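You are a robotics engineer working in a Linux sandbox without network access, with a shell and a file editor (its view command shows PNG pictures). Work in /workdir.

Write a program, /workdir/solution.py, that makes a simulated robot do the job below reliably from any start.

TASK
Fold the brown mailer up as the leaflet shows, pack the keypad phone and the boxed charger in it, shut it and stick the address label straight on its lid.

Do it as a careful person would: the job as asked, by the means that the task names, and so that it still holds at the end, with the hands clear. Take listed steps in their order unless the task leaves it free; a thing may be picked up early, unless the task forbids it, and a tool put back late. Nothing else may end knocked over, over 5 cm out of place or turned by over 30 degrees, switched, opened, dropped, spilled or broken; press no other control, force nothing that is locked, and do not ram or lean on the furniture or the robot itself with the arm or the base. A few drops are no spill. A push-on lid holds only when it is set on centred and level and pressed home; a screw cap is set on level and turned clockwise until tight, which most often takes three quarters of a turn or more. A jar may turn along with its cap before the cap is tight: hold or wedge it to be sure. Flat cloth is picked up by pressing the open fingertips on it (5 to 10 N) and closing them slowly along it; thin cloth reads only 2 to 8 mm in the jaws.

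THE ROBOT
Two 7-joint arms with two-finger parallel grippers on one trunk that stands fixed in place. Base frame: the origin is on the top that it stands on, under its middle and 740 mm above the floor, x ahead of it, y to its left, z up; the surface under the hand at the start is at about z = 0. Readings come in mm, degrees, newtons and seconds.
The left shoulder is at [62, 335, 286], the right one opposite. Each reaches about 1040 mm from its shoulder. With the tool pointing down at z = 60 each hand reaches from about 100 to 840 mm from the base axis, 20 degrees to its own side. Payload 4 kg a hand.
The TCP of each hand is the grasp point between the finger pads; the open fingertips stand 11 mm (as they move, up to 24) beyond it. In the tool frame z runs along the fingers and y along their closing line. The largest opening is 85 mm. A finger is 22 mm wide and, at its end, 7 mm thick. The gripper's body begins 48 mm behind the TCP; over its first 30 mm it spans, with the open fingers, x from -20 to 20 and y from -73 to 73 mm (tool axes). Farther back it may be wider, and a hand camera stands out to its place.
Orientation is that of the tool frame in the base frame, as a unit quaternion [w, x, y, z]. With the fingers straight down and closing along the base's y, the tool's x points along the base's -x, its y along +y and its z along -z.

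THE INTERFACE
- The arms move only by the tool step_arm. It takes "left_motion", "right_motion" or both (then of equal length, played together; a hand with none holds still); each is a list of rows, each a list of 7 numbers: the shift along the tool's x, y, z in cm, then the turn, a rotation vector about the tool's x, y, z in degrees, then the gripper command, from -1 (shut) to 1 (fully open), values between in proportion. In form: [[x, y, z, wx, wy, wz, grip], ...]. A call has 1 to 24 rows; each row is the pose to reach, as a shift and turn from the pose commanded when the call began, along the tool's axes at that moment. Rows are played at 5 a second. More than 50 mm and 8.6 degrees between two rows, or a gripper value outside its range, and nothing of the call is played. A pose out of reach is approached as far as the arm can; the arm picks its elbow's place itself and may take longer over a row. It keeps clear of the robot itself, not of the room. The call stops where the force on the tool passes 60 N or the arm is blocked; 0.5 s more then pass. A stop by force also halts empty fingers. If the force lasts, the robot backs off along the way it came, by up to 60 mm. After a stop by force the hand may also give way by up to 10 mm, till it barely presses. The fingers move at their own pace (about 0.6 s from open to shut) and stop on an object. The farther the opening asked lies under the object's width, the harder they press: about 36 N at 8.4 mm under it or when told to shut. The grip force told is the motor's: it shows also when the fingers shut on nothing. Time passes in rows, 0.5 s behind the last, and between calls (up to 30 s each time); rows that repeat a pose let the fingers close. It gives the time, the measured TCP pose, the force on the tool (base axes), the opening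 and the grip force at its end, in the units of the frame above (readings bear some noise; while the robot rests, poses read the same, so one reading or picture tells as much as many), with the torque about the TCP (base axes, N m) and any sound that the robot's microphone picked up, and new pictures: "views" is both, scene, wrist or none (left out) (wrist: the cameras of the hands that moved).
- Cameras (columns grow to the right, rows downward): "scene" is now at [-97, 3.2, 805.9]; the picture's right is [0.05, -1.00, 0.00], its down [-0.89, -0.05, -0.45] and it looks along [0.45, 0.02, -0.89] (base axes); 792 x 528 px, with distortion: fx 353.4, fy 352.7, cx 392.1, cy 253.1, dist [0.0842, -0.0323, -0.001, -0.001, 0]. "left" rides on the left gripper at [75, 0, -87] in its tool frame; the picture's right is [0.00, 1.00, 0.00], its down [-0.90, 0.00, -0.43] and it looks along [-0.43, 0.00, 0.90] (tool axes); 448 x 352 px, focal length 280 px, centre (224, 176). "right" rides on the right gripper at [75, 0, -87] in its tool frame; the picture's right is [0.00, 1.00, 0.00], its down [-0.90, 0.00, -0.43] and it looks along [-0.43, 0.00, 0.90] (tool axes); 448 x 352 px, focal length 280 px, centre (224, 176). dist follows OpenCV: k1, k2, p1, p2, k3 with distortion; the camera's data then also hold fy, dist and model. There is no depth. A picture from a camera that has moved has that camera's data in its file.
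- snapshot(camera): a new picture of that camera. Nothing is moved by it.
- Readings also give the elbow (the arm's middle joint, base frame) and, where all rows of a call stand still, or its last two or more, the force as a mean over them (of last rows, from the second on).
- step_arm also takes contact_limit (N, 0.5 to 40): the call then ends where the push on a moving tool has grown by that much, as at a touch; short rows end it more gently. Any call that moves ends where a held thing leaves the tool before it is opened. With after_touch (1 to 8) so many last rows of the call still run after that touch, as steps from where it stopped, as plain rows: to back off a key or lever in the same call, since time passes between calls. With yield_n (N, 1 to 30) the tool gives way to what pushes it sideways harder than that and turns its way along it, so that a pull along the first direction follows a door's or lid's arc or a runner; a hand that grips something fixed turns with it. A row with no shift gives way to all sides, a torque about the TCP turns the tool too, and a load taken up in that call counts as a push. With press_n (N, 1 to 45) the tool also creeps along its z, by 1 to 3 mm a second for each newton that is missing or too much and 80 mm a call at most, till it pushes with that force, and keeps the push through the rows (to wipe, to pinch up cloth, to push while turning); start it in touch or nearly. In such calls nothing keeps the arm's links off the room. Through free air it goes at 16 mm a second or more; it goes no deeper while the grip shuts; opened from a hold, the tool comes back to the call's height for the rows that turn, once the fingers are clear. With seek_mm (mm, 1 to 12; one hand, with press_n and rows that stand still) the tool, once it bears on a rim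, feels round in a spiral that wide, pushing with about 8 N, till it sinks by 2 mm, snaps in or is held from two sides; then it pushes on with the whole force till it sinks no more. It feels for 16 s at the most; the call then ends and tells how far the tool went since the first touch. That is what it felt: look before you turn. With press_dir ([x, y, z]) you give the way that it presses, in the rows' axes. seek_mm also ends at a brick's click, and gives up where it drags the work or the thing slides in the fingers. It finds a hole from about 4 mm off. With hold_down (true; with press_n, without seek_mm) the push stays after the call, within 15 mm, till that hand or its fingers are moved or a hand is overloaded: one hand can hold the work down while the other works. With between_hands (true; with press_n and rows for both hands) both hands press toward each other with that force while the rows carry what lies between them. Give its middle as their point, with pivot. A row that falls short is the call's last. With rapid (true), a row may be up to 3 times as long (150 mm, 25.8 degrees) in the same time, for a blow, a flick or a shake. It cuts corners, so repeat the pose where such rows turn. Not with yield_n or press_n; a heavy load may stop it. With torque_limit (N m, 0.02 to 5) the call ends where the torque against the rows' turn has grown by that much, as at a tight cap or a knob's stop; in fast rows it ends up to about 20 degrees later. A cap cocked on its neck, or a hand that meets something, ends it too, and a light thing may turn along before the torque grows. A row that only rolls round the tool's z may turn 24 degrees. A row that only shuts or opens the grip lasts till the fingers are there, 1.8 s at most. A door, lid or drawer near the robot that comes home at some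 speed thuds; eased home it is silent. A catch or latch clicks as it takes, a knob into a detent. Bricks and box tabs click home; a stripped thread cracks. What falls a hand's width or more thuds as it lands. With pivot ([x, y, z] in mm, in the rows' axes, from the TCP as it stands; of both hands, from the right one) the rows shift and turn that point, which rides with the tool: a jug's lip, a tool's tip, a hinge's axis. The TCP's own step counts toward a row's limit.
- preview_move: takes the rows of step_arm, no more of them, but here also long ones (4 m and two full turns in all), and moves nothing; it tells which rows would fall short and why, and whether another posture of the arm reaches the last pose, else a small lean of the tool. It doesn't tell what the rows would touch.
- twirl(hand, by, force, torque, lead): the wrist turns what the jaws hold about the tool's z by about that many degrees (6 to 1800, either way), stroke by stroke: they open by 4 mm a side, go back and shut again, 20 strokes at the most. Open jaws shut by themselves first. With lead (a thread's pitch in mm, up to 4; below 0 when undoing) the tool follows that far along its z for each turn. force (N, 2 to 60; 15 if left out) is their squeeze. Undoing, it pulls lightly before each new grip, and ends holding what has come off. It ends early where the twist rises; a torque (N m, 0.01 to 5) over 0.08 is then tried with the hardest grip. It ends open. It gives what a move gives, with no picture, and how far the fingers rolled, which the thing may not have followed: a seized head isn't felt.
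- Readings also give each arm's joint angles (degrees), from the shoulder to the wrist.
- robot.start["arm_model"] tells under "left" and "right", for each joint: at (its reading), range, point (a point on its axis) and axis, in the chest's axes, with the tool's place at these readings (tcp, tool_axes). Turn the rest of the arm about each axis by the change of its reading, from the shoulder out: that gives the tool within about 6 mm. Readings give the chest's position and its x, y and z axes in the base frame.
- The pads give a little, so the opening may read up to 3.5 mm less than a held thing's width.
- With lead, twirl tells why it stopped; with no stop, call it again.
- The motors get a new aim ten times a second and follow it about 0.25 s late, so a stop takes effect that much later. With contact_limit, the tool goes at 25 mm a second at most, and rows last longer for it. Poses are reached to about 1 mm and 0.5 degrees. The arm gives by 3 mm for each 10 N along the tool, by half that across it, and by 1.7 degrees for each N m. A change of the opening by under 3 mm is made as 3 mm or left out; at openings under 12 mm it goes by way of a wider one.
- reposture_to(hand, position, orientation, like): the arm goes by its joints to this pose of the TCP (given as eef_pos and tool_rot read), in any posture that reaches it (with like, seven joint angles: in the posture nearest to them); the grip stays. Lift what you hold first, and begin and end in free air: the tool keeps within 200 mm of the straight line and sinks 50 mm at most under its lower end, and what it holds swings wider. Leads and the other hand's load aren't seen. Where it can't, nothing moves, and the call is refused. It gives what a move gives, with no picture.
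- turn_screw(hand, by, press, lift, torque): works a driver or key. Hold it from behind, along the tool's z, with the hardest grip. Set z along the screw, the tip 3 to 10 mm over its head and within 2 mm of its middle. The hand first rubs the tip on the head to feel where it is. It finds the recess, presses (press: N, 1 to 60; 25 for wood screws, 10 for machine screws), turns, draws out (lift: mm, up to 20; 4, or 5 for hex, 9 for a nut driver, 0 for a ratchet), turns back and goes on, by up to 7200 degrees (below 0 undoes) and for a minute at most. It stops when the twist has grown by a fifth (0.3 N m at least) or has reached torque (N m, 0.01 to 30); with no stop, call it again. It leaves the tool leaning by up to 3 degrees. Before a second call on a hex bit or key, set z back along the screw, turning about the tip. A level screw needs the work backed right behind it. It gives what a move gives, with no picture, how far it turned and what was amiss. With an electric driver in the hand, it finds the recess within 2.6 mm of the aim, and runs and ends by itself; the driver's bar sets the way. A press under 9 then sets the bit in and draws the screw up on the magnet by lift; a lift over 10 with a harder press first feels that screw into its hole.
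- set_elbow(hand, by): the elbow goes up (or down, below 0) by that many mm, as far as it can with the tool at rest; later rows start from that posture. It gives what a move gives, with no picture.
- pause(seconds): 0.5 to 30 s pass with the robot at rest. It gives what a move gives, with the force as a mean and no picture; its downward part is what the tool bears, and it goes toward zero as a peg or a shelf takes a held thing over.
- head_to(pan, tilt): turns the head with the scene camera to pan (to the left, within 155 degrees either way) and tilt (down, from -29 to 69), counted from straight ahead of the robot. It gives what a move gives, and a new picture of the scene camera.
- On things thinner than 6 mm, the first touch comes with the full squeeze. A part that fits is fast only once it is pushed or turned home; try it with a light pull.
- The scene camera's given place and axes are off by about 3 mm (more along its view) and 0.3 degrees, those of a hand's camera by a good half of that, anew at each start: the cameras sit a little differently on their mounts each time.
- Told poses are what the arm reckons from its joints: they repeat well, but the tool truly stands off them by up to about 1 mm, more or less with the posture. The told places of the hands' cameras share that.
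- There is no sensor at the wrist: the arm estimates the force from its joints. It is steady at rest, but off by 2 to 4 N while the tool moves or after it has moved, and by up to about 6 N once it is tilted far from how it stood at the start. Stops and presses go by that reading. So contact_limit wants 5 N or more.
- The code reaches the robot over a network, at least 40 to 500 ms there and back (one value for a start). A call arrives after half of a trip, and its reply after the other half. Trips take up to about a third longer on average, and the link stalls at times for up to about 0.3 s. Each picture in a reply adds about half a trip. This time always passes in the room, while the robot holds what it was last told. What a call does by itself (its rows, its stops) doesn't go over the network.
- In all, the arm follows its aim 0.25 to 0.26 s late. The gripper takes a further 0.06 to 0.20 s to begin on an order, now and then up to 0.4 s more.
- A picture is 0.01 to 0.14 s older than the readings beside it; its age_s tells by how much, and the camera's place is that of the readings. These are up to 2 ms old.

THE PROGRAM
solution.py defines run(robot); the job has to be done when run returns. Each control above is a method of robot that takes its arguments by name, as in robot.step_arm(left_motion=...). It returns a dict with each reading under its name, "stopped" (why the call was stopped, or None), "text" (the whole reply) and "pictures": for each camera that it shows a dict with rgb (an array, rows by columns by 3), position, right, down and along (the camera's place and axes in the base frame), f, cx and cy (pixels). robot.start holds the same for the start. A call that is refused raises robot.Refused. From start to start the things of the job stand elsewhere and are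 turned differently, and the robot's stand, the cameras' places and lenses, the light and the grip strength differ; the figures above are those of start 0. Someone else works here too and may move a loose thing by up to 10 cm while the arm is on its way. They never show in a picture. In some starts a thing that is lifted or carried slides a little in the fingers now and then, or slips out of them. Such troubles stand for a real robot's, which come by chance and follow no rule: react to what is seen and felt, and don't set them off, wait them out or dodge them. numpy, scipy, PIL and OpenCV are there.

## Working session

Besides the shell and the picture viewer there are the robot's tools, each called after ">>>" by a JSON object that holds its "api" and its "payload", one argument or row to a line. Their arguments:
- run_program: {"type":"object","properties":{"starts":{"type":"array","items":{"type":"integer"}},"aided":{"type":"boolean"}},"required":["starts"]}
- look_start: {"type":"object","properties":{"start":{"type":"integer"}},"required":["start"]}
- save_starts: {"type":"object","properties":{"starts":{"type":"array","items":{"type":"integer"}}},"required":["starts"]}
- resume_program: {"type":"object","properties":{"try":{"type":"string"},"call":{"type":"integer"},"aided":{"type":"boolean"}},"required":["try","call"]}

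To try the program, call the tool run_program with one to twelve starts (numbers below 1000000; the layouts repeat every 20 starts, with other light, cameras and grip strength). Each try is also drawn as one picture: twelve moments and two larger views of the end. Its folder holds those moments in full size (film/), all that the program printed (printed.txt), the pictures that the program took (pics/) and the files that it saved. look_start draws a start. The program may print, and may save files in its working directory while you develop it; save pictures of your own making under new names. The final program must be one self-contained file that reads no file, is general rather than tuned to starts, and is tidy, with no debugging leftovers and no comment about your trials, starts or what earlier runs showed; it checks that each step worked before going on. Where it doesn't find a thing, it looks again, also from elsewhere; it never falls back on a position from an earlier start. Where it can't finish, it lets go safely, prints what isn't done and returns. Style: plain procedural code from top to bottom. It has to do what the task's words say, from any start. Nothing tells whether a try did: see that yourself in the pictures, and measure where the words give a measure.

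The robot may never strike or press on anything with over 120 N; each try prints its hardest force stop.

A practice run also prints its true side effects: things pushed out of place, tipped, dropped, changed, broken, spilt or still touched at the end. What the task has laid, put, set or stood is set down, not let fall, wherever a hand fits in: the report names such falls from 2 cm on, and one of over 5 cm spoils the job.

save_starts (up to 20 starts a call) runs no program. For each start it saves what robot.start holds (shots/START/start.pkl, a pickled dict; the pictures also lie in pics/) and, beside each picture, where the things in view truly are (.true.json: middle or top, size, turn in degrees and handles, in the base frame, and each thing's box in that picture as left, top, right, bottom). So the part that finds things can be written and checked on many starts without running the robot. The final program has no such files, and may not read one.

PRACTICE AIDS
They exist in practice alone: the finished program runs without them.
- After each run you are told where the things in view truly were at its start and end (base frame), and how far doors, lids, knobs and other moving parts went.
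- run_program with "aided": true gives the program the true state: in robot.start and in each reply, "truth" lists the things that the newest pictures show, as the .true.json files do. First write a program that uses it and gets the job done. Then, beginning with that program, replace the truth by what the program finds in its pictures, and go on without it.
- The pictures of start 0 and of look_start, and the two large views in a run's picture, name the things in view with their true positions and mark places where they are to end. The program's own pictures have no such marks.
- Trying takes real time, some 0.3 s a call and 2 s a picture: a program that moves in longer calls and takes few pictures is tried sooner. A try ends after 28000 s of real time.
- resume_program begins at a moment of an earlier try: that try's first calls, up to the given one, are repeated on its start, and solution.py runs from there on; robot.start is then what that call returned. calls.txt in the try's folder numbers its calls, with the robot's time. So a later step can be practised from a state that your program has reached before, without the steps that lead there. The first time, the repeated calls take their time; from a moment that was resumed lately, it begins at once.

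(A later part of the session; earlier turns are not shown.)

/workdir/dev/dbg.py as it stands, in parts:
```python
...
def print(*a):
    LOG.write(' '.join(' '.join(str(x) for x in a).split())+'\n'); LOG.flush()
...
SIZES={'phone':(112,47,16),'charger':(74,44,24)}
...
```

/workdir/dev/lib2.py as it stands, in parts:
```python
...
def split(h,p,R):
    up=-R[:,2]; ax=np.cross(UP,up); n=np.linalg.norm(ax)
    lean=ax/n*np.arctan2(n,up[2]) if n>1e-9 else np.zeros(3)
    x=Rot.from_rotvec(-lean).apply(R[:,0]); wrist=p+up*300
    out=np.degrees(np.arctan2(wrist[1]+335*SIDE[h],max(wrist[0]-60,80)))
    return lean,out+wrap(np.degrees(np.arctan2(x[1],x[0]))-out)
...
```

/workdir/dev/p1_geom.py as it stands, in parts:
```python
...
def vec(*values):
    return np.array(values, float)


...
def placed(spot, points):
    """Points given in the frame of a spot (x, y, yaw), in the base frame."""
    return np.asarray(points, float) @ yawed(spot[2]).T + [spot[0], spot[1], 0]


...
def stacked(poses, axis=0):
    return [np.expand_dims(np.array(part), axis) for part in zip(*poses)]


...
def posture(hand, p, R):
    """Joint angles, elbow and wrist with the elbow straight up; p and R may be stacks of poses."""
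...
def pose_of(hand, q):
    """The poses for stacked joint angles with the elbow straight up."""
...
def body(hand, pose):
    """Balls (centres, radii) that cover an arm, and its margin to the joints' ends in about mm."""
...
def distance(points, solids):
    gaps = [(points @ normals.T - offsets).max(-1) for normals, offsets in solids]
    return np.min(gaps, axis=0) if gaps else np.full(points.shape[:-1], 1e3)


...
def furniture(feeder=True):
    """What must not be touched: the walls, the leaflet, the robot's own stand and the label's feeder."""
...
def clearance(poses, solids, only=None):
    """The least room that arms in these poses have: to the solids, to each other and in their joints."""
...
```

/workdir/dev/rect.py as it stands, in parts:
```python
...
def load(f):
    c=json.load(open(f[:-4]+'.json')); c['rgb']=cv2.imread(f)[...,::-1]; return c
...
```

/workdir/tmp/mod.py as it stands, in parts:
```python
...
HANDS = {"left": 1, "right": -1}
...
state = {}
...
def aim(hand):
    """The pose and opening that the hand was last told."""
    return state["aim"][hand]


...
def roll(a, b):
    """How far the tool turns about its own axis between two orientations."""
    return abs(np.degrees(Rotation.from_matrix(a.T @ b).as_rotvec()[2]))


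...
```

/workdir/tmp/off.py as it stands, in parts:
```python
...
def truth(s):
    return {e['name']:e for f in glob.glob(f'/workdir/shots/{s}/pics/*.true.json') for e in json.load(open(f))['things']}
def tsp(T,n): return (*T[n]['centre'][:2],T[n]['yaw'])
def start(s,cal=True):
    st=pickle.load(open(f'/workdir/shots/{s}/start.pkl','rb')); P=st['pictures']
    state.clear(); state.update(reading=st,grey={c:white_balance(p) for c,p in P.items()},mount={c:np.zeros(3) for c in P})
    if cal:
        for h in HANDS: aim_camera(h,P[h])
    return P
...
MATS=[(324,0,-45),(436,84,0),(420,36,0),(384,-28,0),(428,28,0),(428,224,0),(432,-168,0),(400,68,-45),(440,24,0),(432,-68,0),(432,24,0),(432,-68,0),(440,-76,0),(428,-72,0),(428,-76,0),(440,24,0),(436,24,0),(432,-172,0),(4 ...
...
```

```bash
    look_at_side(side)


def wing_pusher(side, u, ahead, opening):
    """The pose in which the front finger's pad is so far ahead of the upright lid, at the height of its wings."""
    c, s = cos_sin(WALL_REST + 3)
    R = turn([1, 0, 0], WALL_REST + 3 - 90) @ tool(90 - 90 * side, 55 * side)
    return tips(vec(u * side, 54, 1.5) + vec(0, c, s) * 112 + vec(0, -s, c) * (ahead - opening / 2), R, opening)


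def fold_wing(side):
    """Sweep a lid wing forward and in, and squeeze it against the lid till its crease sets."""
    hand = hand_at(side)
    if ("wing", side) in state["folds"]:
        return
    travel({hand: box(wing_pusher(side, 175, -25, 0))})
    state["pending"] = {("wing", side): 95}
    steps = (124, -25, 0), (124, 0, 0), (122, 22, 25), (114, 38, 55), (100, 42, 72), (82, 40, 72), (68, 34, 64), (56, 24, 44)
    move({hand: [box(wing_pusher(side, *step)) for step in steps]}, mm=12)
    move({hand: [box(wing_pusher(side, 55, 11.5, 13))]}, mm=3, may_stop=True)
    pause(4)
    move({hand: [box(wing_pusher(side, *step)) for step in ((58, 26, 46), (80, 34, 56), (175, 34, 56))]}, mm=25)
    confirm(*HANDS)


def bend_lid_back(side):
    """Push the lid back by the edge of its flap, out of the way of the packing."""
    hand, R = hand_at(side), tool(90 - 90 * side, 15 * side)
    travel({hand: box(tips([170 * side, -5, 200], R))})
    state["pending"] = {"lid": -23}
    fly({hand: [box(tips([40 * side, -5, z], R)) for z in (200, 160)]})
    move({hand: [box(tips([40 * side, v, 166], R)) for v in (20, 105)]}, mm=15)
    pause(4)
    move({hand: [box(tips([40 * side, 30, z], R)) for z in (166, 220)]}, mm=25)
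    confirm(*HANDS)


def fold_side(side):
    """With one hand holding the front wall, fold a side's ears, its wall and its lid wing."""
    hand, holder = hand_at(side), hand_at(-side)
    approach({holder: front_grip(side, 40, 85), hand: tips([190 * side, -15, 100], tool(FRONT))})
    pinch(holder, box(front_grip(side, 40)), box(front_grip(side)))
    move({holder: [box(front_grip(side, z=19))]}, mm=5)
    state["folds"]["front wall"] = 90
    locate(*HANDS)
    if ("inner", side) not in state["folds"]:
        fold_ear(side, -1)
        fold_ear(side, 1)
        raise_side(side)
        if ("inner", -side) not in state["folds"]:
            nudge_back_wall(side)
        roll_side(side)
    fold_wing(side)
    if ("wing", -side) in state["folds"] and angle("lid") > -12:
        bend_lid_back(side)
    move({holder: [box(front_grip(side))]})
    move({holder: [opened(aim(holder), 30)]})
    move({holder: [shifted(aim(holder), -aim(holder)[1][:, 2] * 70)]})
EOF
cat > dev/p5_pack.py <<'EOF'


# -------------------------------------------------------------------- packing

SPANS = {"phone": 47, "charger": 74}


def grip_on(name, flip=0, lean=0, opening=0):
    """A grip in a thing's own frame: the phone across its width near one end, the charger across its length."""
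    point, R = (vec(-30, 0, 8), tool(0)) if name == "phone" else (vec(0, 0, 10), tool(90))
    return on((0, 0, flip), tips(point, turn(R[:, 1], lean) @ R, opening or SPANS[name]))


def best_grip(name, hands, leans):
    """The room for the best grip on a loose thing, and its hand, flip and lean."""
    top = mailer((0, 0, 0), state["folds"])[..., 2].max()
    solids = furniture() + loose_solids(but=name)
    solids.append(block((*placed(state["box"], [0, 30, 0])[:2], state["box"][2]), (200, 180, top)))
    options = []
    for hand, flip, lean in product(hands, (0, 180), leans):
        pose = on(state[name], grip_on(name, flip, lean))
        room = clearance({hand: stacked([pose, raised(pose, 100), high(pose)])}, solids).min()
        options.append((min(room, 20) - abs(lean) / 5 - abs(wrap(azimuth(pose) - 45)) / 25, room, hand, flip, lean))
    return max(options)[1:]


def find_loose(name):
    if name not in state:
        seek(name, (340, 260), (290, 460))


def pick(name, hand, flip, lean):
    """Look at a thing from close above, grip it and lift it."""
    wide = grip_on(name, flip, lean, min(85, SPANS[name] + 30))
    make_way(hand, [on(state[name], wide)])
    travel({hand: raised(on(state[name], wide), 100)})
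    before = state.pop(name)
    spot = find(name, look(hand), before, (30, 30))
    check(spot, f"the {name} is not where it was")
    state[name] = spot = (*spot[:2], before[2] + wrap(spot[2] - before[2], 180))
    check(abs(spot[2] - before[2]) < 25, f"the {name} has turned")
    move({hand: [raised(on(spot, wide), z) for z in (100, 65)]}, mm=30)
    del state[name]
    move({hand: [on(spot, wide)]}, mm=8, contact_limit=12)
    grip = opened(on(spot, grip_on(name, flip, lean)), SPANS[name] - 7)
    move({hand: [grip]})
    check(abs(width(hand) - SPANS[name]) < 4, f"the fingers did not close on the {name}")
    state.update(load=name, source=(hand, grip))
    move({hand: [shifted(grip, UP * 30)]}, mm=15)


def set_down(hand, pose, opening):
    """Lower what a hand carries till it touches and let go of it. Tells how far above the pose that was."""
    check(width(hand) > SPANS[state["load"]] - 4, f"the {state['load']} slipped")
    move({hand: [opened(shifted(pose, -UP), aim(hand)[2])]}, mm=8, contact_limit=8, may_stop=True)
    check(aim(hand)[0][2] < pose[0][2] + 9, f"the {state['load']} met something on its way down")
    state["load"] = None
    move({hand: [opened(aim(hand), opening)]})


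def put(name, hand, grip):
    """Stand what a hand carries on the table."""
    travel({hand: opened(shifted(grip, UP * 25), aim(hand)[2])})
    set_down(hand, grip, min(85, SPANS[name] + 20))
    move({hand: [raised(aim(hand), 100)]}, mm=25)


def park(name, keep_clear):
    """Move a loose thing to where it is clear of some points and the left hand can take it from above."""
    _, hand, flip, lean = best_grip(name, HANDS, (0, -20, 20, -35, 35))
    grip, origins, options = grip_on(name, flip, lean), grid((370, 200), (220, 440), 20), []
    solids = furniture() + loose_solids(but=name)
    free = np.linalg.norm(origins[:, None] - keep_clear[::3] * [1, 1, 0], axis=2).min(1)
    free = np.minimum(free, within(state["mat"], origins)[:, 0] + 470)
    points = prism(oblong(-SIZES[name][0] / 2, SIZES[name][0] / 2, -45, 45), 0, 0)[:24:2]
    for yaw in range(0, 360, 30):
        room = room_at(origins, yaw, points, [(hand, grip), ("left", grip_on(name, flip))], solids)
        score = np.minimum(room, 25) + np.minimum(free - 80, 30) + np.minimum(free, 200) / 10
        score -= np.linalg.norm(origins[:, :2] - state[name][:2], axis=1) / 60 + abs(wrap(yaw - state[name][2])) / 40
        options.append((score.max(), (*origins[score.argmax(), :2], yaw)))
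    spot = max(options)[1]
    pick(name, hand, flip, lean)
    make_way(hand, [on(spot, grip)])
    put(name, hand, on(spot, grip))
    state[name] = spot


def make_room(points):
    """Put the phone and the charger aside where they lie near any of these points."""
    for name in SIZES:
        if name not in state["packed"]:
            find_loose(name)
            if distance(points * [1, 1, 0], [block(state[name], SIZES[name])]).min() < 15:
                park(name, points)


def lies_inside(name):
    """Whether a thing was last seen flat within the mailer's walls."""
    a, b = SIZES[name][0] / 2, SIZES[name][1] / 2
    corners = within(state["box"], placed(state[name], [(*corner, 0) for corner in oblong(-a, a, -b, b)]))
    return (abs(corners[:, :2]) < (95, 58)).all()


def fetch(name):
    """Take a thing in the left hand, from above."""
    if best_grip(name, ["left"], [0])[0] < 3:
        park(name, placed(state["box"], grid((0, 30), (150, 150), 30)))
    pick(name, *best_grip(name, ["left"], [0])[1:])


def look_inside(name):
    spot = find(name, look("left"), state["box"], (48, 48))
    check(spot, f"the {name} does not show in the mailer")
    state[name] = spot
    check(lies_inside(name), f"the {name} is not inside the mailer")


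def pack_phone():
    """Lay the phone in the mailer and push it against the back wall."""
    find_loose("phone")
    if not lies_inside("phone"):
        fetch("phone")
        down = opened(swung(shifted(grip_on("phone"), vec(0, 1, 3.5)), vec(56, 0, 3), [0, 1, 0], 8), aim("left")[2])
        funnel = [shifted(raised(down, 130), vec(0, v, z)) for v, z in ((-38, -10), (-22, -32), (0, -48))]
        approach({"left": shifted(funnel[0], vec(150, 0, 10))})
        move({"left": [box(pose) for pose in funnel]})
        set_down("left", box(down), 52)
        move({"left": [box(opened(pose, 52)) for pose in funnel[::-1]]}, mm=20)
    state.pop("phone", None)
    travel({"left": box(tips([0, -37, 110], tool(FRONT)))})
    look_inside("phone")
    u, v, _ = within(state["box"], [*state["phone"][:2], 0])
    if v < 24:
        move({"left": [box(tips([u, -37, z], tool(FRONT, 0, 11))) for z in (75, 9)]}, mm=15)
        move({"left": [box(tips([u, -3.5, 9], tool(FRONT)))]}, mm=6)
        move({"left": [box(tips([u, v, z], tool(FRONT))) for v, z in ((-15, 12), (-15, 80), (-37, 110))]}, mm=25)
        look_inside("phone")
    check(within(state["box"], [*state["phone"][:2], 0])[1] > 21, "the phone leaves no room for the charger")
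    state["packed"].append("phone")


def pack_charger():
    """Lay the charger in the mailer, in front of the phone."""
    find_loose("charger")
    if not lies_inside("charger"):
        fetch("charger")
        down = opened(shifted(grip_on("charger", 180), vec(0, -20.5, 3.5)), aim("left")[2])
        approach({"left": shifted(raised(down, 130), vec(150, -15, 0))})
        move({"left": [box(raised(down, z)) for z in (130, 100)]})
        set_down("left", box(down), 82)
        move({"left": [raised(aim("left"), 130)]}, mm=20)
        look_inside("charger")
    state["packed"].append("charger")


# ------------------------------------------------------------------- shutting

def closer(lid, flap, lean, behind=35, opening=None):
    """The pose with one fingertip on the lid, so far behind its front edge, and the other on the tuck flap.

    lid is the lid's angle from upright and flap the tuck flap's angle against it."""
    (c, s), (cf, sf), R = cos_sin(lid), cos_sin(lid + flap), tool(180, 0, -lean)
    corner = vec(-15, 54, 64.6) + vec(0, -s, c) * 104.4
    on_lid = corner - vec(0, -s, c) * behind + vec(0, c, s) * 1.5
    forward = R[:, 1] * -np.sign(R[1, 1])
    if opening is None:
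        opening = ((corner - on_lid) @ vec(0, cf, sf) + 1.5) / (forward @ vec(0, cf, sf))
    return tips(on_lid + forward * opening / 2, R, opening)


RIM_HOLD = tips([99.7, -5, 66], tool(FRONT, 35))
BEHIND_LID = shifted(closer(-28, 82, -22, 22, 85), vec(0, 12, 0))


def slide_for_packing():
    """Unless it already lies so, slide the mailer to where it can be packed, shut and labelled."""
    def label_room(origins, yaw):
        return np.minimum(np.max([lay[0] for lay in label_lays(origins, yaw, picks)], axis=0), 30)

    stances = [("left", pose) for pose in (RIM_HOLD, grip_on("phone"), tips([150, -37, 110], tool(FRONT)))]
    stances += [("right", pose) for pose in (BEHIND_LID, closer(43, 82, -32, 50), closer(77, 117, 24, 50))]
    picks, points, here = label_picks(), outline(state["folds"]), vec([*state["box"][:2], 0])
    if min(room_at(here, state["box"][2], points, stances, furniture()), label_room(here, state["box"][2])) < 12:
        slide(choose_spot((90, 100, 80, 110, 70, 120, 60), points, stances, label_room), "front wall", stances)


def tuck_lid():
    """Bring the lid down with one finger, while the other bends the tuck flap in behind the front wall."""
    way = [closer(lid, 82, lean, behind, 85) for lid, lean, behind in
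           ((-15, -22, 25), (0, -22, 30), (15, -24, 37), (30, -27, 44), (43, -32, 50))]
    move({"right": [box(pose) for pose in [BEHIND_LID, *way, closer(43, 82, -32, 50, 65)]]}, mm=15)
    for flap, lean in ((82, -17), (100, -12), (117, -8)):
        move({"right": [box(closer(43, flap, lean, 50))]}, mm=10, degrees=4)
    for lid, lean in ((56, 5), (68, 16), (77, 24)):
        move({"right": [box(closer(lid, 117, lean, 50))]}, mm=5)
    for lid, lean, behind, opening in ((79, 12, 50, 60), (81, 0, 48, 64), (86, -10, 40, 55), (92, -10, 25, 40)):
        move({"right": [box(closer(lid, 90, lean, behind, opening))]}, mm=6)
    move({"right": [shifted(aim("right"), -UP * 8)]}, mm=3)
    move({"right": [box(tips([-15, -42, 125], tool(180)))]}, mm=20)


def shut():
    """Tuck the lid in and press it home till it stays."""
    approach({"left": shifted(RIM_HOLD, vec(12, 0, 20)), "right": shifted(BEHIND_LID, vec(0, 20, 70))})
    move({"left": [box(RIM_HOLD), box(shifted(RIM_HOLD, vec(-3, 0, -12)))]}, mm=6)
    if angle("lid") < 70:
        tuck_lid()
    state["pending"] = {"lid": 90, "flap": 89}
    move({"right": [box(tips([-15, -42, z], tool(180))) for z in (125, 100)]})
    move({"right": [box(tips([-15, -42, z], tool(180))) for z in (62, 50)]}, mm=4)
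    pause(10)
    move({"right": [box(tips([-15, -42, 130], tool(180)))]}, mm=15)
    move({"left": [box(shifted(RIM_HOLD, vec(50, 0, 40)))]}, mm=20)
    confirm(*HANDS)
    check(angle("lid") > 86, "the lid stands ajar")
EOF
cat > dev/p6_label.py <<'EOF'


# ------------------------------------------------------------------ the label

LABEL_PLACE = 8


def corner_grip(style, lean, height, rise=0, back=0, deeper=0, opening=0):
    """A pose, in the label's frame, for the pinch on a corner of its free edge.

    The corner is bent up so that the hand leans by lean; the rest of the label rises by rise from its far edge.
    The under finger stands back from the corner by back, and deeper along it."""
    corner, camera, skew = style
    R = turn([1, 0, 0], lean) @ turn([0, 1, 0], skew * corner) @ tool(camera)
    (c, s), (cr, sr), slant = cos_sin(lean), cos_sin(rise), cos_sin(skew)[1]
    bend = vec(corner * (40 - 10 * slant), 46 - 61.3 * cr, height + 61.3 * sr)
    return tips(bend + vec(0, -s, c) * (8 + 11 * slant - deeper) + vec(0, c, s) * (opening / 2 - back), R, opening)


def scoop_corner(style, lean):
    """The way down in front of the label's free edge and up under its corner."""
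    deeper = max(0, 20 - 30.7 * cos_sin(lean)[1])
    steps = (40, -35, 56), (40, deeper, 56), (26, deeper, 44), (16, deeper / 4, 28), (6, 0, 13), (0, 0, 0)
    return [on(state["label"], corner_grip(style, lean, FEEDER_TOP, 0, *step)) for step in steps]


def label_picks():
    """The hands, styles and leans in which the label is best taken from its feeder, each with its score."""
    def score(lean):
        way = scoop_corner(style, lean)
        room = clearance({hand: stacked(way + [raised(way[0], 200)])}, furniture(feeder=False)).min()
        return min(room, 40) - abs(lean - 35) / 5

    picks = []
    for hand, *style in product(HANDS, (-1, 1), (0, 180), (0, 15, 30, 45, 60)):
        lean = max((25, 35, 45, 55), key=score)
        picks.append((score(lean) - style[2] / 10, hand, style, lean))
    return sorted(picks, reverse=True)[:8]


def label_lays(origins, yaw, picks):
    """Every way of taking and laying the label, with its score for a mailer at each of many origins."""
    lays = []
    for (score, hand, style, lean), flip, laying in product(picks, (0, 180), (20, 30)):
        poses = [on((LABEL_PLACE, 0, flip), corner_grip(style, laying, LID_TOP + z)) for z in (0, 140)]
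        room = room_at(origins, yaw, vec([0, 0, 0]), [(hand, pose) for pose in poses], furniture())
        lays.append((np.minimum(score, room) + (score + np.minimum(room, 40) + laying / 2 - 60) / 10, hand, style, lean, flip, laying))
    return lays


def look_at_label(views):
    spot = find("label", views, state["label"], (30, 30))
    if spot is None or abs(wrap(spot[2] - state["label"][2])) > 20:
        seek("label", (300, -320), (260, 300))
        raise Trouble("the label was not where it had been")
    state["label"] = spot


def peel_label(hand, style, lean):
    """Pinch a corner of the label and roll it about its far side till the feeder lets go of it."""
    above = perch(hand, state["label"][:2])
    make_way(hand, [above, *scoop_corner(style, lean)])
    travel({hand: above})
    look_at_label(look(hand))
    way = scoop_corner(style, lean)
    travel({hand: way[0]})
    move({hand: way[1:-1]}, mm=6)
    move({hand: way[-1:]})
    check(width(hand) > 0.1, "the fingers did not close on the label")
    slack, far_edge = force(hand), placed(state["label"], [-55 * style[0], 0, FEEDER_TOP])
    axis = yawed(state["label"][2]) @ vec(0, -style[0], 0)
    for degrees in (1.5, 3, 4.5, 6, 9):
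        move({hand: [swung(way[-1], far_edge, axis, degrees)]}, mm=3)
    check(np.linalg.norm(force(hand) - slack) < 9, "the feeder did not let go of the label")
    state["load"] = "label"
    move({hand: [shifted(way[-1], UP * 45), raised(way[-1], 200)]}, mm=25)


def lay_label():
    """Take the label from its feeder and let it down on the lid, from its far edge to the pinched corner."""
    def lowered(rise, sink=0):
        return on((LABEL_PLACE, 0, flip), corner_grip(style, laying, LID_TOP - sink, rise))

    if state["load"] != "label":
        lays = label_lays(vec([*state["box"][:2], 0]), state["box"][2], label_picks())
        state["lay"] = max(lays, key=lambda lay: lay[0])[1:]
        peel_label(*state["lay"][:3])
    hand, style, _, flip, laying = state["lay"]
    make_way(hand, [box(lowered(0))])
    travel({hand: box(shifted(lowered(90 - laying), UP * 30))})
    locate(*HANDS)
    check(width(hand) > 0.1, "the label slipped")
    state["load"] = None
    move({hand: [box(shifted(lowered(90 - laying), UP * 10))]})
    move({hand: [box(lowered(rise)) for rise in np.linspace(90 - laying, 0, 8)] + [box(lowered(0, 2.5))]}, mm=6)
    move({hand: [opened(aim(hand), 14)]})
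    move({hand: [shifted(aim(hand), yawed(state["box"][2] + flip) @ vec(0, -40, 20))]}, mm=5)


def press_label():
    """Press the label down at nine points, and see that it lies straight and wholly on the lid."""
    def seen():
        travel({hand: box(tips([LABEL_PLACE, 0, 150], R))})
        spot = find("stuck label", look(hand), state["box"], (40, 40))
        check(spot, "the label does not show on the lid")
        return (*within(state["box"], [*spot[:2], 0])[:2], wrap(spot[2] - state["box"][2], 180))

    hand, R = max(product(HANDS, map(tool, (FRONT, 0, 180))), key=lambda option: min(
        30, clearance({option[0]: stacked([box(tips([u, v, 70], option[1])) for u in (-40, 50) for v in (-35, 35)])},
                      furniture()).min()) + 5 * (option[0] == state["lay"][0]) + 5 * box(tips(UP, option[1]))[1][0, 0])
    make_way(hand, [box(tips([LABEL_PLACE, 0, 70], R))])
    spot = seen()
    for point in placed(spot, grid((0, 0), (37, 37), 37) * [1, 0.83, 0]):
        heights = 100, LID_TOP + 6, LID_TOP + point[1] / 24 - 6, LID_TOP + point[1] / 24 - 6, 100
        move({hand: [box(tips(point + UP * z, R)) for z in heights]}, mm=15)
    u, v, yaw = seen()
    state["labelled"] = abs(yaw) < 5 and abs(u) < 30 and abs(v) < 8
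EOF
cat > dev/p7_run.py <<'EOF'


# -------------------------------------------------------------------- the job

def wake(robot):
    state.clear()
    state.update(robot=robot, reading=robot.start, folds={}, pending={}, packed=[], load=None, clicks=0, labelled=False)
    state["aim"] = {hand: (*measured(hand), min(85, width(hand))) for hand in HANDS}
    state["grey"] = {camera: white_balance(picture) for camera, picture in robot.start["pictures"].items()}
    state["mount"] = {camera: np.zeros(3) for camera in state["grey"]}
    for hand in HANDS:
        aim_camera(hand, robot.start["pictures"][hand])


def find_mat(views):
    """The spots that the nearly square mat may have, given that the table faces the robot."""
    spot = find("mat", views, (400, 0), (160, 320))
    check(spot, "the mat was not found")
    return [(*spot[:2], yaw) for yaw in wrap(spot[2] + 90 * np.arange(4)) if abs(yaw) < 65]


def survey():
    """Find the walls from the mat, then the blank, the label, the phone and the charger."""
    if "walls" not in state:
        state["walls"] = [wall for mat in find_mat(look(*HANDS, "scene")) for wall in walls(mat)]
    rest()
    views = look(*HANDS, "scene")
    search_mailer(views)
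    mats = find_mat(views)
    seek("label", (300, -320), (260, 300))
    state["mat"] = min(mats, key=lambda mat: within(mat, [*state["label"][:2], 0])[1])
    state["walls"] = walls(state["mat"])
    for name in SIZES:
        find_loose(name)


def withdraw():
    """Put back what is carried, open the fingers and draw them back. Only the label is kept in the hand."""
    if state["load"] in SIZES and width(state["source"][0]) > SPANS[state["load"]] - 4:
        put(state["load"], *state["source"])
    keeper = state["lay"][0] if state["load"] == "label" else None
    if keeper is None or width(keeper) < 0.1:
        keeper = state["load"] = None
    for hand in sorted(HANDS, key=lambda hand: np.linalg.norm(force(hand))):
        if hand != keeper and high(aim(hand))[0][2] > aim(hand)[0][2] + 1:
            move({hand: [opened(aim(hand), min(85, width(hand) + 14) if width(hand) > 0.1 else 0)]}, may_stop=True)
            move({hand: [shifted(aim(hand), -aim(hand)[1][:, 2] * 75)]}, mm=20, may_stop=True)


def recover():
    """After a trouble: let go, and find the mailer afresh from above."""
    withdraw()
    if "mat" in state:
        if not state["load"]:
            rest()
        views = look(*HANDS, "scene")
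        try:
            fit_mailer(views)
        except Trouble:
            search_mailer(views)


def attempt(step):
    for tries_left in range(4, -1, -1):
        try:
            if tries_left < 4:
                recover()
            return step()
        except Trouble as trouble:
            if not tries_left:
                raise
            print(f"Trying again: {trouble}")


STEPS = [("finding the things", survey), ("raising one end", raise_first_end), ("laying the blank across", slide_for_lid),
         ("raising the other end", raise_second_end), ("raising the lid", raise_lid),
         ("turning the blank", slide_for_sides), ("folding the back wall", fold_back_wall),
         ("folding one side", lambda: fold_side(-1)), ("folding the other side", lambda: fold_side(1)),
         ("placing the mailer", slide_for_packing), ("packing the phone", pack_phone),
         ("packing the charger", pack_charger), ("shutting the lid", shut),
         ("laying the label", lay_label), ("pressing the label", press_label), ("clearing the hands", rest)]


def run(robot):
    wake(robot)
    for number, (_, step) in enumerate(STEPS):
        try:
            attempt(step)
        except Trouble as trouble:
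            print(f"Stopped: {trouble}. Not done: {', '.join(name for name, _ in STEPS[number:])}.")
            try:
                withdraw()
            except Trouble as trouble:
                print(f"The hands could not be cleared: {trouble}.")
            return
    print("Done." if state["labelled"] else "Not done: the label is on the lid, but not straight within its edges.")
EOF
python - <<'EOF'
import json,glob
T={e['name']:e for f in glob.glob('/workdir/shots/0/pics/*.true.json') for e in json.load(open(f))['things']}
print(T.keys()); print(T['brown mailer lid']); print(T['address label'])
EOF
```

```text
dict_keys(['brown mailer', 'keypad phone', 'brown mailer inside', 'boxed charger', 'address label', 'brown mailer lid', 'brown mailer tuck flap', 'brown mailer right lid wing', 'brown mailer back wall', 'brown mailer left lid wing', 'brown mailer left inner wall', 'brown mailer right back ear', 'brown mailer left back ear', 'brown mailer left wall top', 'brown mailer left outer wall', 'brown mailer right outer wall'])
{'name': 'brown mailer lid', 'centre': [352.0, 47.0, 2.0], 'moves': 'turns', 'axis': [-0.58, -0.81, 0.0], 'pivot': [310.0, 77.0, 2.0], 'now': -0.0, 'shut_open': [90.0, 0.0]}
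{'name': 'address label', 'centre': [132.0, -198.0, 75.0], 'size': [110.0, 92.0, 0.0], 'yaw': -117.0, 'tilt': 0, 'foot_top_z': [74.0, 76.0]}
```

```bash
cd /workdir; cat > tmp/dry.py <<'EOF'
exec(open('/workdir/tmp/off.py').read())
import sys,inspect,builtins
LABS=[(132,-198,-117),(433,-237,-90),(438,-312,-63),(252,-378,-67),(351,-319,-78),(240,-131,-54),(191,-515,-89),(158,-158,-157),(288,-317,-65),(436,-305,-102),(202,-310,-57),(432,-353,-67),(435,-404,-99),(395,-414,-92),(422,-349,-77),(249,-249,-86),(179,-230,-118),(352,-510,-68),(240,-404,-70),(203,-204,-124)]
LOW={'call','move','fly','swing','cross','fly_if_apart','travel','pause','<lambda>','<genexpr>','who','account','approach','make_way','pinch'}
def who():
    f=sys._getframe(); tr=''
    while f.f_code.co_name in LOW:
        if f.f_code.co_name=='travel': tr='>'
        f=f.f_back
    return tr+f.f_code.co_name
W={}; OUT=[]
class Rd(dict):
    def __getitem__(o,k):
        h,what=k.split('_',1)
        if what=='elbow': return posture(h,*aim(h)[:2])[1]
        if what=='force': return [0,0,35]
        if what=='width': return max(aim(h)[2],3)+(7 if state['load'] in SIZES else 0)
def account(poses):
    ps={h:stacked(poses[h]) if h in poses else aim(h) for h in HANDS}
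    w=who(); sol=furniture(feeder='peel_label' not in w)
    for h in poses:
        c,r,m=body(h,ps[h]); parts={'j':m.min(),**{'WLPpbbF'[-len(sol)-(len(sol)<7):][i] if len(state['walls'])==3 else 'w':(distance(c,[s])-r).min() for i,s in enumerate(sol)},'h':clearance(ps,[],only='x').min()}
        k=min(parts,key=parts.get); key=(w,h[0]+k)
        W[key]=min(W.get(key,99),parts[k])
def call(control,**k):
    if control=='step_arm':
        poses={}
        for h in HANDS:
            if h+'_motion' in k:
                p,R,_=aim(h); poses[h]=[(p+R@vec(*r[:3])*10,R@Rotation.from_rotvec(np.radians(r[3:6])).as_matrix(),0) for r in k[h+'_motion']]; n=len(poses[h])
        account(poses); state['t']+=n*.2+.9
    elif control=='reposture_to':
        h=k['hand']; w,x,y,z=k['orientation']; b=(vec(*k['position']),Rotation.from_quat([x,y,z,w]).as_matrix(),0)
        account({h:list(zip(*pose_of(h,np.linspace(posture(h,*aim(h)[:2])[0],posture(h,*b[:2])[0],14)),[0]*14))}); state['t']+=4
    elif control=='pause': state['t']+=k['seconds']
    return {'stopped':None,'text':''}
def measured(h): return aim(h)[:2]
def look(*c): state['t']+=.5*len(c); return []
def check(c,m):
    if not c and 'clear way' in m: OUT.append('NOWAY:'+who())
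def fit_mailer(v,s=0): state['folds'].update(state['pending']); state['pending']={}
def search_mailer(v): pass
def find(name,views,centre,extent,solids=()):
    if name=='mat': return TRUE['mat']
    if name=='stuck label': return state['box']
    if name in SIZES and extent==(48,48): return (*placed(state['box'],[0,28 if name=='phone' else -20,0])[:2],state['box'][2])
    return TRUE[name]
def peel(*a,_p=peel): _p(*a); return True
def park(name,k,_p=park):
    _p(name,k); TRUE[name]=state[name]; OUT.append(f'park {name} {state["source"][0]} {vec(*state[name]).round()}')
def slide(g,*a,_p=slide): OUT.append(f'S{vec(*g).round().astype(int)}'); _p(g,*a)
def dry(s,true=None):
    global TRUE
    st=pickle.load(open(f'/workdir/shots/{s}/start.pkl','rb')); T=truth(s); W.clear(); OUT.clear(); t0=time.time()
    for f in glob.glob(f'/workdir/runs/0[0-9][0-9]_start{s}/look*.pkl'):
        for e in pickle.load(gzip.open(f)).get('truth') or []: T.setdefault(e['name'],e)
    TRUE={'mat':MATS[s],'label':LABS[s]}
    for n,k in (('phone','keypad phone'),('charger','boxed charger')):
        if k not in T: OUT.append('?'+n)
        TRUE[n]=tsp(T,k) if k in T else (450,480+60*(n=='phone'),0)
    TRUE.update(true or {})
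    state.clear(); state.update(reading=Rd(),folds={},pending={},packed=[],load=None,clicks=0,t=0,box=tsp(T,'brown mailer'))
    state['aim']={h:(vec(*st[h+'_eef_pos']),Rotation.from_quat(np.roll(st[h+'_tool_rot'],-1)).as_matrix(),85) for h in HANDS}
    for name,step in STEPS: step()
    print(s,f"t{state['t']:.0f} cpu{time.time()-t0:.0f}",' '.join(OUT),'lay',*state['lay'],'|',' '.join(f'{w}:{k}{v:.0f}' for (w,k),v in W.items() if v<8),flush=True)
if __name__=='__main__':
    for s in sys.argv[1:]: dry(int(s))
EOF
(python tmp/dry.py 0 2 4 6 8 10 12 14 16 18 > tmp/o0 2>&1 & python tmp/dry.py 1 3 5 7 9 11 13 15 17 19 > tmp/o1 2>&1; wait); cat tmp/o0 tmp/o1
```

```text
0 t704 cpu23 NOWAY:check S[275  90 -45] park phone left [550. 500. 240.] park charger left [450. 540. 210.] S[335 255 100] S[335 -45  60] lay right [1, 180, 15] 55 180 20 | >rest:lj5 >fold_back_wall:rp-7 fold_back_wall:rp3 raise_side:rP-8 roll_side:rP7 bend_lid_back:lj5 tuck_lid:rj-21
2 t755 cpu24 S[260  90 -30] park phone right [ 590. -180.  120.] park charger right [330. 440. 330.] S[ 305 -285   80] S[320 -90  60] NOWAY:check park phone right [ 590. -160.    0.] NOWAY:check NOWAY:check lay right [1, 0, 15] 35 0 30 | >rest:lj-15 >pick:lj-28 >put:rj3 >slide:lj-28 slide:lF-16 scoop:lh-27 raise_end:lh-8 >raise_lid:lh-0 >raise_lid:rh-0 >fold_back_wall:lj-7 >fold_back_wall:lp-22 fold_back_wall:lp-14 >fold_side:lF7 fold_side:lF-1 raise_side:lF-11 raise_side:rF-7 nudge_back_wall:rj-22 fold_side:rF-1 >pack_phone:lj-28 tuck_lid:rj-21
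4 t728 cpu22 S[305  45 -15] S[425 135 100] park phone right [ 590. -160.    0.] park charger left [310. 540.  60.] S[ 320 -120   60] park phone right [ 590. -160.    0.] NOWAY:check NOWAY:check lay right [1, 0, 30] 25 0 20 | >rest:lj-6 slide:lP8 >pick:lj-28 raise_side:lP-11 fold_ear:lP-15 raise_side:lL5 fold_wing:lj-1 >pack_phone:lj-28 tuck_lid:rj-22
6 t724 cpu22 S[ 380 -300    0] park charger right [330. 200. 330.] S[ 410 -300   90] S[320 -90  60] NOWAY:check park phone right [390. 300. 180.] NOWAY:check lay right [1, 0, 15] 35 0 30 | >rest:rj-6 slide:rj-22 >put:rj-28 pick:rj-28 tuck_lid:rj-21
8 t685 cpu19 S[305  75 -15] park phone left [370. 540. 180.] S[ 530 -285   90] NOWAY:check S[ 470 -195   90] NOWAY:check NOWAY:check lay right [1, 0, 30] 35 180 20 | >rest:lj-1 >pick:lj-28 >fold_back_wall:lF-17 fold_back_wall:lj-28 >fold_side:lj-28 raise_side:lj-28 fold_ear:lP2 raise_side:lP-0 roll_side:lj-28 bend_lid_back:lj5 >pack_phone:lj-28 >shut:lj-9 tuck_lid:rj-13
10 t727 cpu20 S[305  60 -15] park phone right [ 590. -180.  330.] park charger left [430. 540.  60.] S[ 500 -315   90] NOWAY:check park phone right [390. 320.  30.] NOWAY:check NOWAY:check S[ 470 -195   90] NOWAY:check NOWAY:check lay right [1, 0, 60] 35 180 20 | >rest:lj-20 >pick:lj-28 >put:rj-28 >slide:rj-28 >fold_back_wall:lF-17 fold_back_wall:lj-28 >fold_side:lj-28 raise_side:lj-28 roll_side:lj-28 bend_lid_back:lj2 >pack_phone:lj-28 >shut:lj-9 tuck_lid:rj-13
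12 t752 cpu25 S[260  90 -30] NOWAY:check park phone right [490. 480.   0.] NOWAY:check NOWAY:check park charger right [230. 480. 240.] NOWAY:check S[ 320 -315   70] S[ 470 -195   90] park phone left [430. 440.   0.] NOWAY:check NOWAY:check park charger left [350. 440. 240.] NOWAY:check NOWAY:check lay left [-1, 0, 15] 25 180 30 | >rest:lj-2 >put:rj-28 set_down:rj-28 put:rj-28 >pick:lL-14 >pick:rj-28 slide:rj-28 >slide:rj-28 scoop:lh-27 raise_end:lh-8 >raise_lid:lh-0 >raise_lid:rh-0 slide:rF-13 >fold_back_wall:lp-2 fold_back_wall:lb8 fold_ear:rF5 raise_side:rF-19 nudge_back_wall:rj-30 fold_side:rF-3 pick:lL-14 >put:lL-14 >pack_phone:lj-28 >pick:lj-28 >shut:lj-9 tuck_lid:rj-13 >peel_label:lj-28
14 t700 cpu19 S[350 -60   0] S[ 305 -315   80] S[320 -90  60] park phone right [330. 300.  30.] park charger left [430. 280.  30.] lay right [1, 0, 15] 25 0 30 | >rest:rj-13 slide:rF-16 >fold_back_wall:lp-24 fold_back_wall:lb-26 >fold_side:lF7 fold_side:lF-4 fold_ear:rF6 raise_side:rF-25 raise_side:lF-10 nudge_back_wall:rj1 >fold_side:rF7 fold_side:rF-10 fold_ear:lF6 >slide:rF7 >pick:rp2 pick:rp5 >put:rp3 pick:lj4 tuck_lid:rj-21
16 t723 cpu21 S[305  60 -15] park phone right [270. 440.  90.] S[ 515 -300  100] S[ 470 -195   90] NOWAY:check NOWAY:check NOWAY:check park charger right [350. 420.   0.] NOWAY:check lay right [-1, 180, 60] 25 0 30 | >rest:lj-0 >put:rj-28 set_down:rj6 put:rj-3 slide:rj-13 >slide:rj-13 fold_back_wall:lj-16 >fold_side:lj3 raise_side:lj-28 raise_side:rW7 roll_side:lj-28 pick:rj-28 pick:lj-28 >pack_phone:lj-28 >put:rh-5 >pick:rj-28 >shut:lj-9 tuck_lid:rj-13
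18 t747 cpu23 S[260  90 -30] NOWAY:check park phone right [210. 480. 120.] NOWAY:check park charger left [450. 460.   0.] S[ 515 -330  100] NOWAY:check S[ 470 -195   90] park phone right [330. 420. 120.] NOWAY:check NOWAY:check lay right [1, 0, 30] 35 180 20 | >rest:lj-1 >raise_end:lh7 >put:rj-28 set_down:rj-28 put:rj-28 pick:rj-28 >pick:rj-28 >pick:lP-28 >slide:lj4 >fold_back_wall:lF-17 fold_back_wall:lj-28 >fold_side:rj3 >fold_side:lj-28 raise_side:lj-28 raise_side:rW-1 >fold_wing:rj5 roll_side:lj-28 bend_lid_back:lj-14 >pick:lj-28 >pack_phone:lj-28 >shut:lj-9 shut:lP7 tuck_lid:rj-13
1 t708 cpu22 S[305 120 -15] park charger left [310. 600.  90.] S[425 195 100] park phone left [190. 580. 300.] S[335 -45  60] lay right [-1, 180, 15] 25 180 30 | >rest:lj-20 raise_side:rF6 raise_side:lP-3 fold_ear:lP-7 raise_side:lL1 tuck_lid:rj-21
3 t678 cpu21 S[ 380 -150    0] S[ 470 -315  100] S[ 455 -210   90] NOWAY:check NOWAY:check park charger right [310. 140. 270.] lay right [1, 0, 30] 35 180 20 | >rest:rj-10 >fold_back_wall:lF-17 fold_back_wall:lF-9 raise_side:rW0 roll_side:lj-0 >fold_wing:lj5 fold_wing:lj2 bend_lid_back:lj7 pick:lj-28 >pack_phone:lj-28 >shut:lj-15 tuck_lid:rj-2
5 t655 cpu20 S[335 195   0] S[425 285 110] S[ 470 -195   90] NOWAY:check NOWAY:check NOWAY:check lay right [1, 0, 60] 35 180 30 | >fold_side:rj0 raise_side:rj-28 raise_side:lP4 >pick:lj-28 >pack_phone:lj-28 >shut:lj-9 tuck_lid:rj-13
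7 t670 cpu20 NOWAY:check S[290 135 -15] park phone left [570. 620.  90.] S[365 285 100] S[335 -45  60] lay right [-1, 0, 30] 35 0 20 | >fold_back_wall:rp6 tuck_lid:rj-21
9 t745 cpu20 S[275  90 -30] park phone right [ 590. -160.  180.] NOWAY:check park charger right [210. 500.  60.] NOWAY:check S[ 305 -270   80] S[320 -90  60] park phone right [ 590. -160.  180.] NOWAY:check NOWAY:check park charger left [350. 440.  60.] lay left [-1, 0, 0] 25 180 30 | >rest:rj-7 >pick:lj-28 >put:rj-28 set_down:rj-28 put:rj-28 slide:rj-28 >slide:rj-28 slide:lF-7 >fold_back_wall:lp-22 fold_back_wall:lp-14 fold_side:lF-5 raise_side:lF-20 raise_side:rF-24 nudge_back_wall:rj-33 fold_side:rF-8 >fold_wing:lj2 fold_wing:lj7 >slide:lj-15 >pick:lL2 >pack_phone:lj-28 pick:lL2 >put:lL3 tuck_lid:rj-21
11 t751 cpu22 S[260  90 -30] park phone right [ 590. -160.  180.] NOWAY:check park charger right [490. 500. 120.] NOWAY:check S[ 305 -315   80] S[320 -90  60] park phone right [ 590. -160.  180.] NOWAY:check NOWAY:check park charger left [430. 420. 150.] lay right [1, 0, 15] 35 0 30 | >rest:rj-1 >rest:lj-6 >pick:lL-7 >put:rj-28 set_down:rj-28 put:rj-28 >slide:rj-28 slide:rF-16 >fold_back_wall:lp-24 fold_back_wall:lb-26 fold_side:lF-1 raise_side:rF-14 raise_side:lF-7 nudge_back_wall:rj1 fold_side:rF-1 >slide:rF7 >pick:lj-28 >pack_phone:lj-28 pick:lL-7 >put:lL-7 tuck_lid:rj-21
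13 t744 cpu25 S[260  90 -30] park phone right [ 590. -180.  150.] park charger right [430. 400. 330.] S[395  15  90] S[ 455 -210   90] park phone right [410. 140. 150.] NOWAY:check NOWAY:check lay right [-1, 180, 60] 35 180 30 | >rest:lj-2 scoop:lh8 >pick:lj-28 >put:rj3 slide:rj7 >slide:rP6 raise_side:rF-3 raise_side:lP5 nudge_back_wall:rj3 >fold_wing:rj-7 fold_wing:rj-26 fold_ear:lP-14 fold_wing:lj-16 >pack_phone:lj-28 >shut:lj-15 tuck_lid:rj-2
15 t691 cpu23 S[305  90 -15] NOWAY:check park charger right [190. 560. 240.] NOWAY:check S[ 470 -240   90] S[ 485 -180   90] NOWAY:check NOWAY:check lay right [1, 0, 60] 25 180 20 | >rest:lj-12 >put:rj-28 set_down:rj-28 put:rj-28 slide:rj-28 >slide:rj-28 >fold_back_wall:lF-17 fold_back_wall:lF-9 >pack_phone:lj-28 >pick:lj-28 pick:lj7 >shut:lj-6 tuck_lid:rj-22 peel_label:rj-5
17 t707 cpu23 S[ 350 -135    0] park charger right [370. 340.  30.] S[410 -60  90] S[320 -90  60] park phone right [450. 240. 270.] lay right [1, 0, 0] 35 0 30 | >rest:rj7 raise_side:rF-12 raise_side:lP-5 roll_side:rF6 fold_ear:lP-24 raise_side:lL-7 >fold_wing:lL-8 fold_wing:lj-16 fold_wing:lL-2 >bend_lid_back:lL-2 tuck_lid:rj-21
19 t663 cpu19 S[395   0   0] S[410 210 100] S[ 470 -195   90] NOWAY:check NOWAY:check NOWAY:check lay right [-1, 180, 45] 25 0 30 | >rest:lj6 >slide:rj-28 >pick:lj-28 pick:lj6 >pack_phone:lj-28 >shut:lj-9 tuck_lid:rj-13
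```

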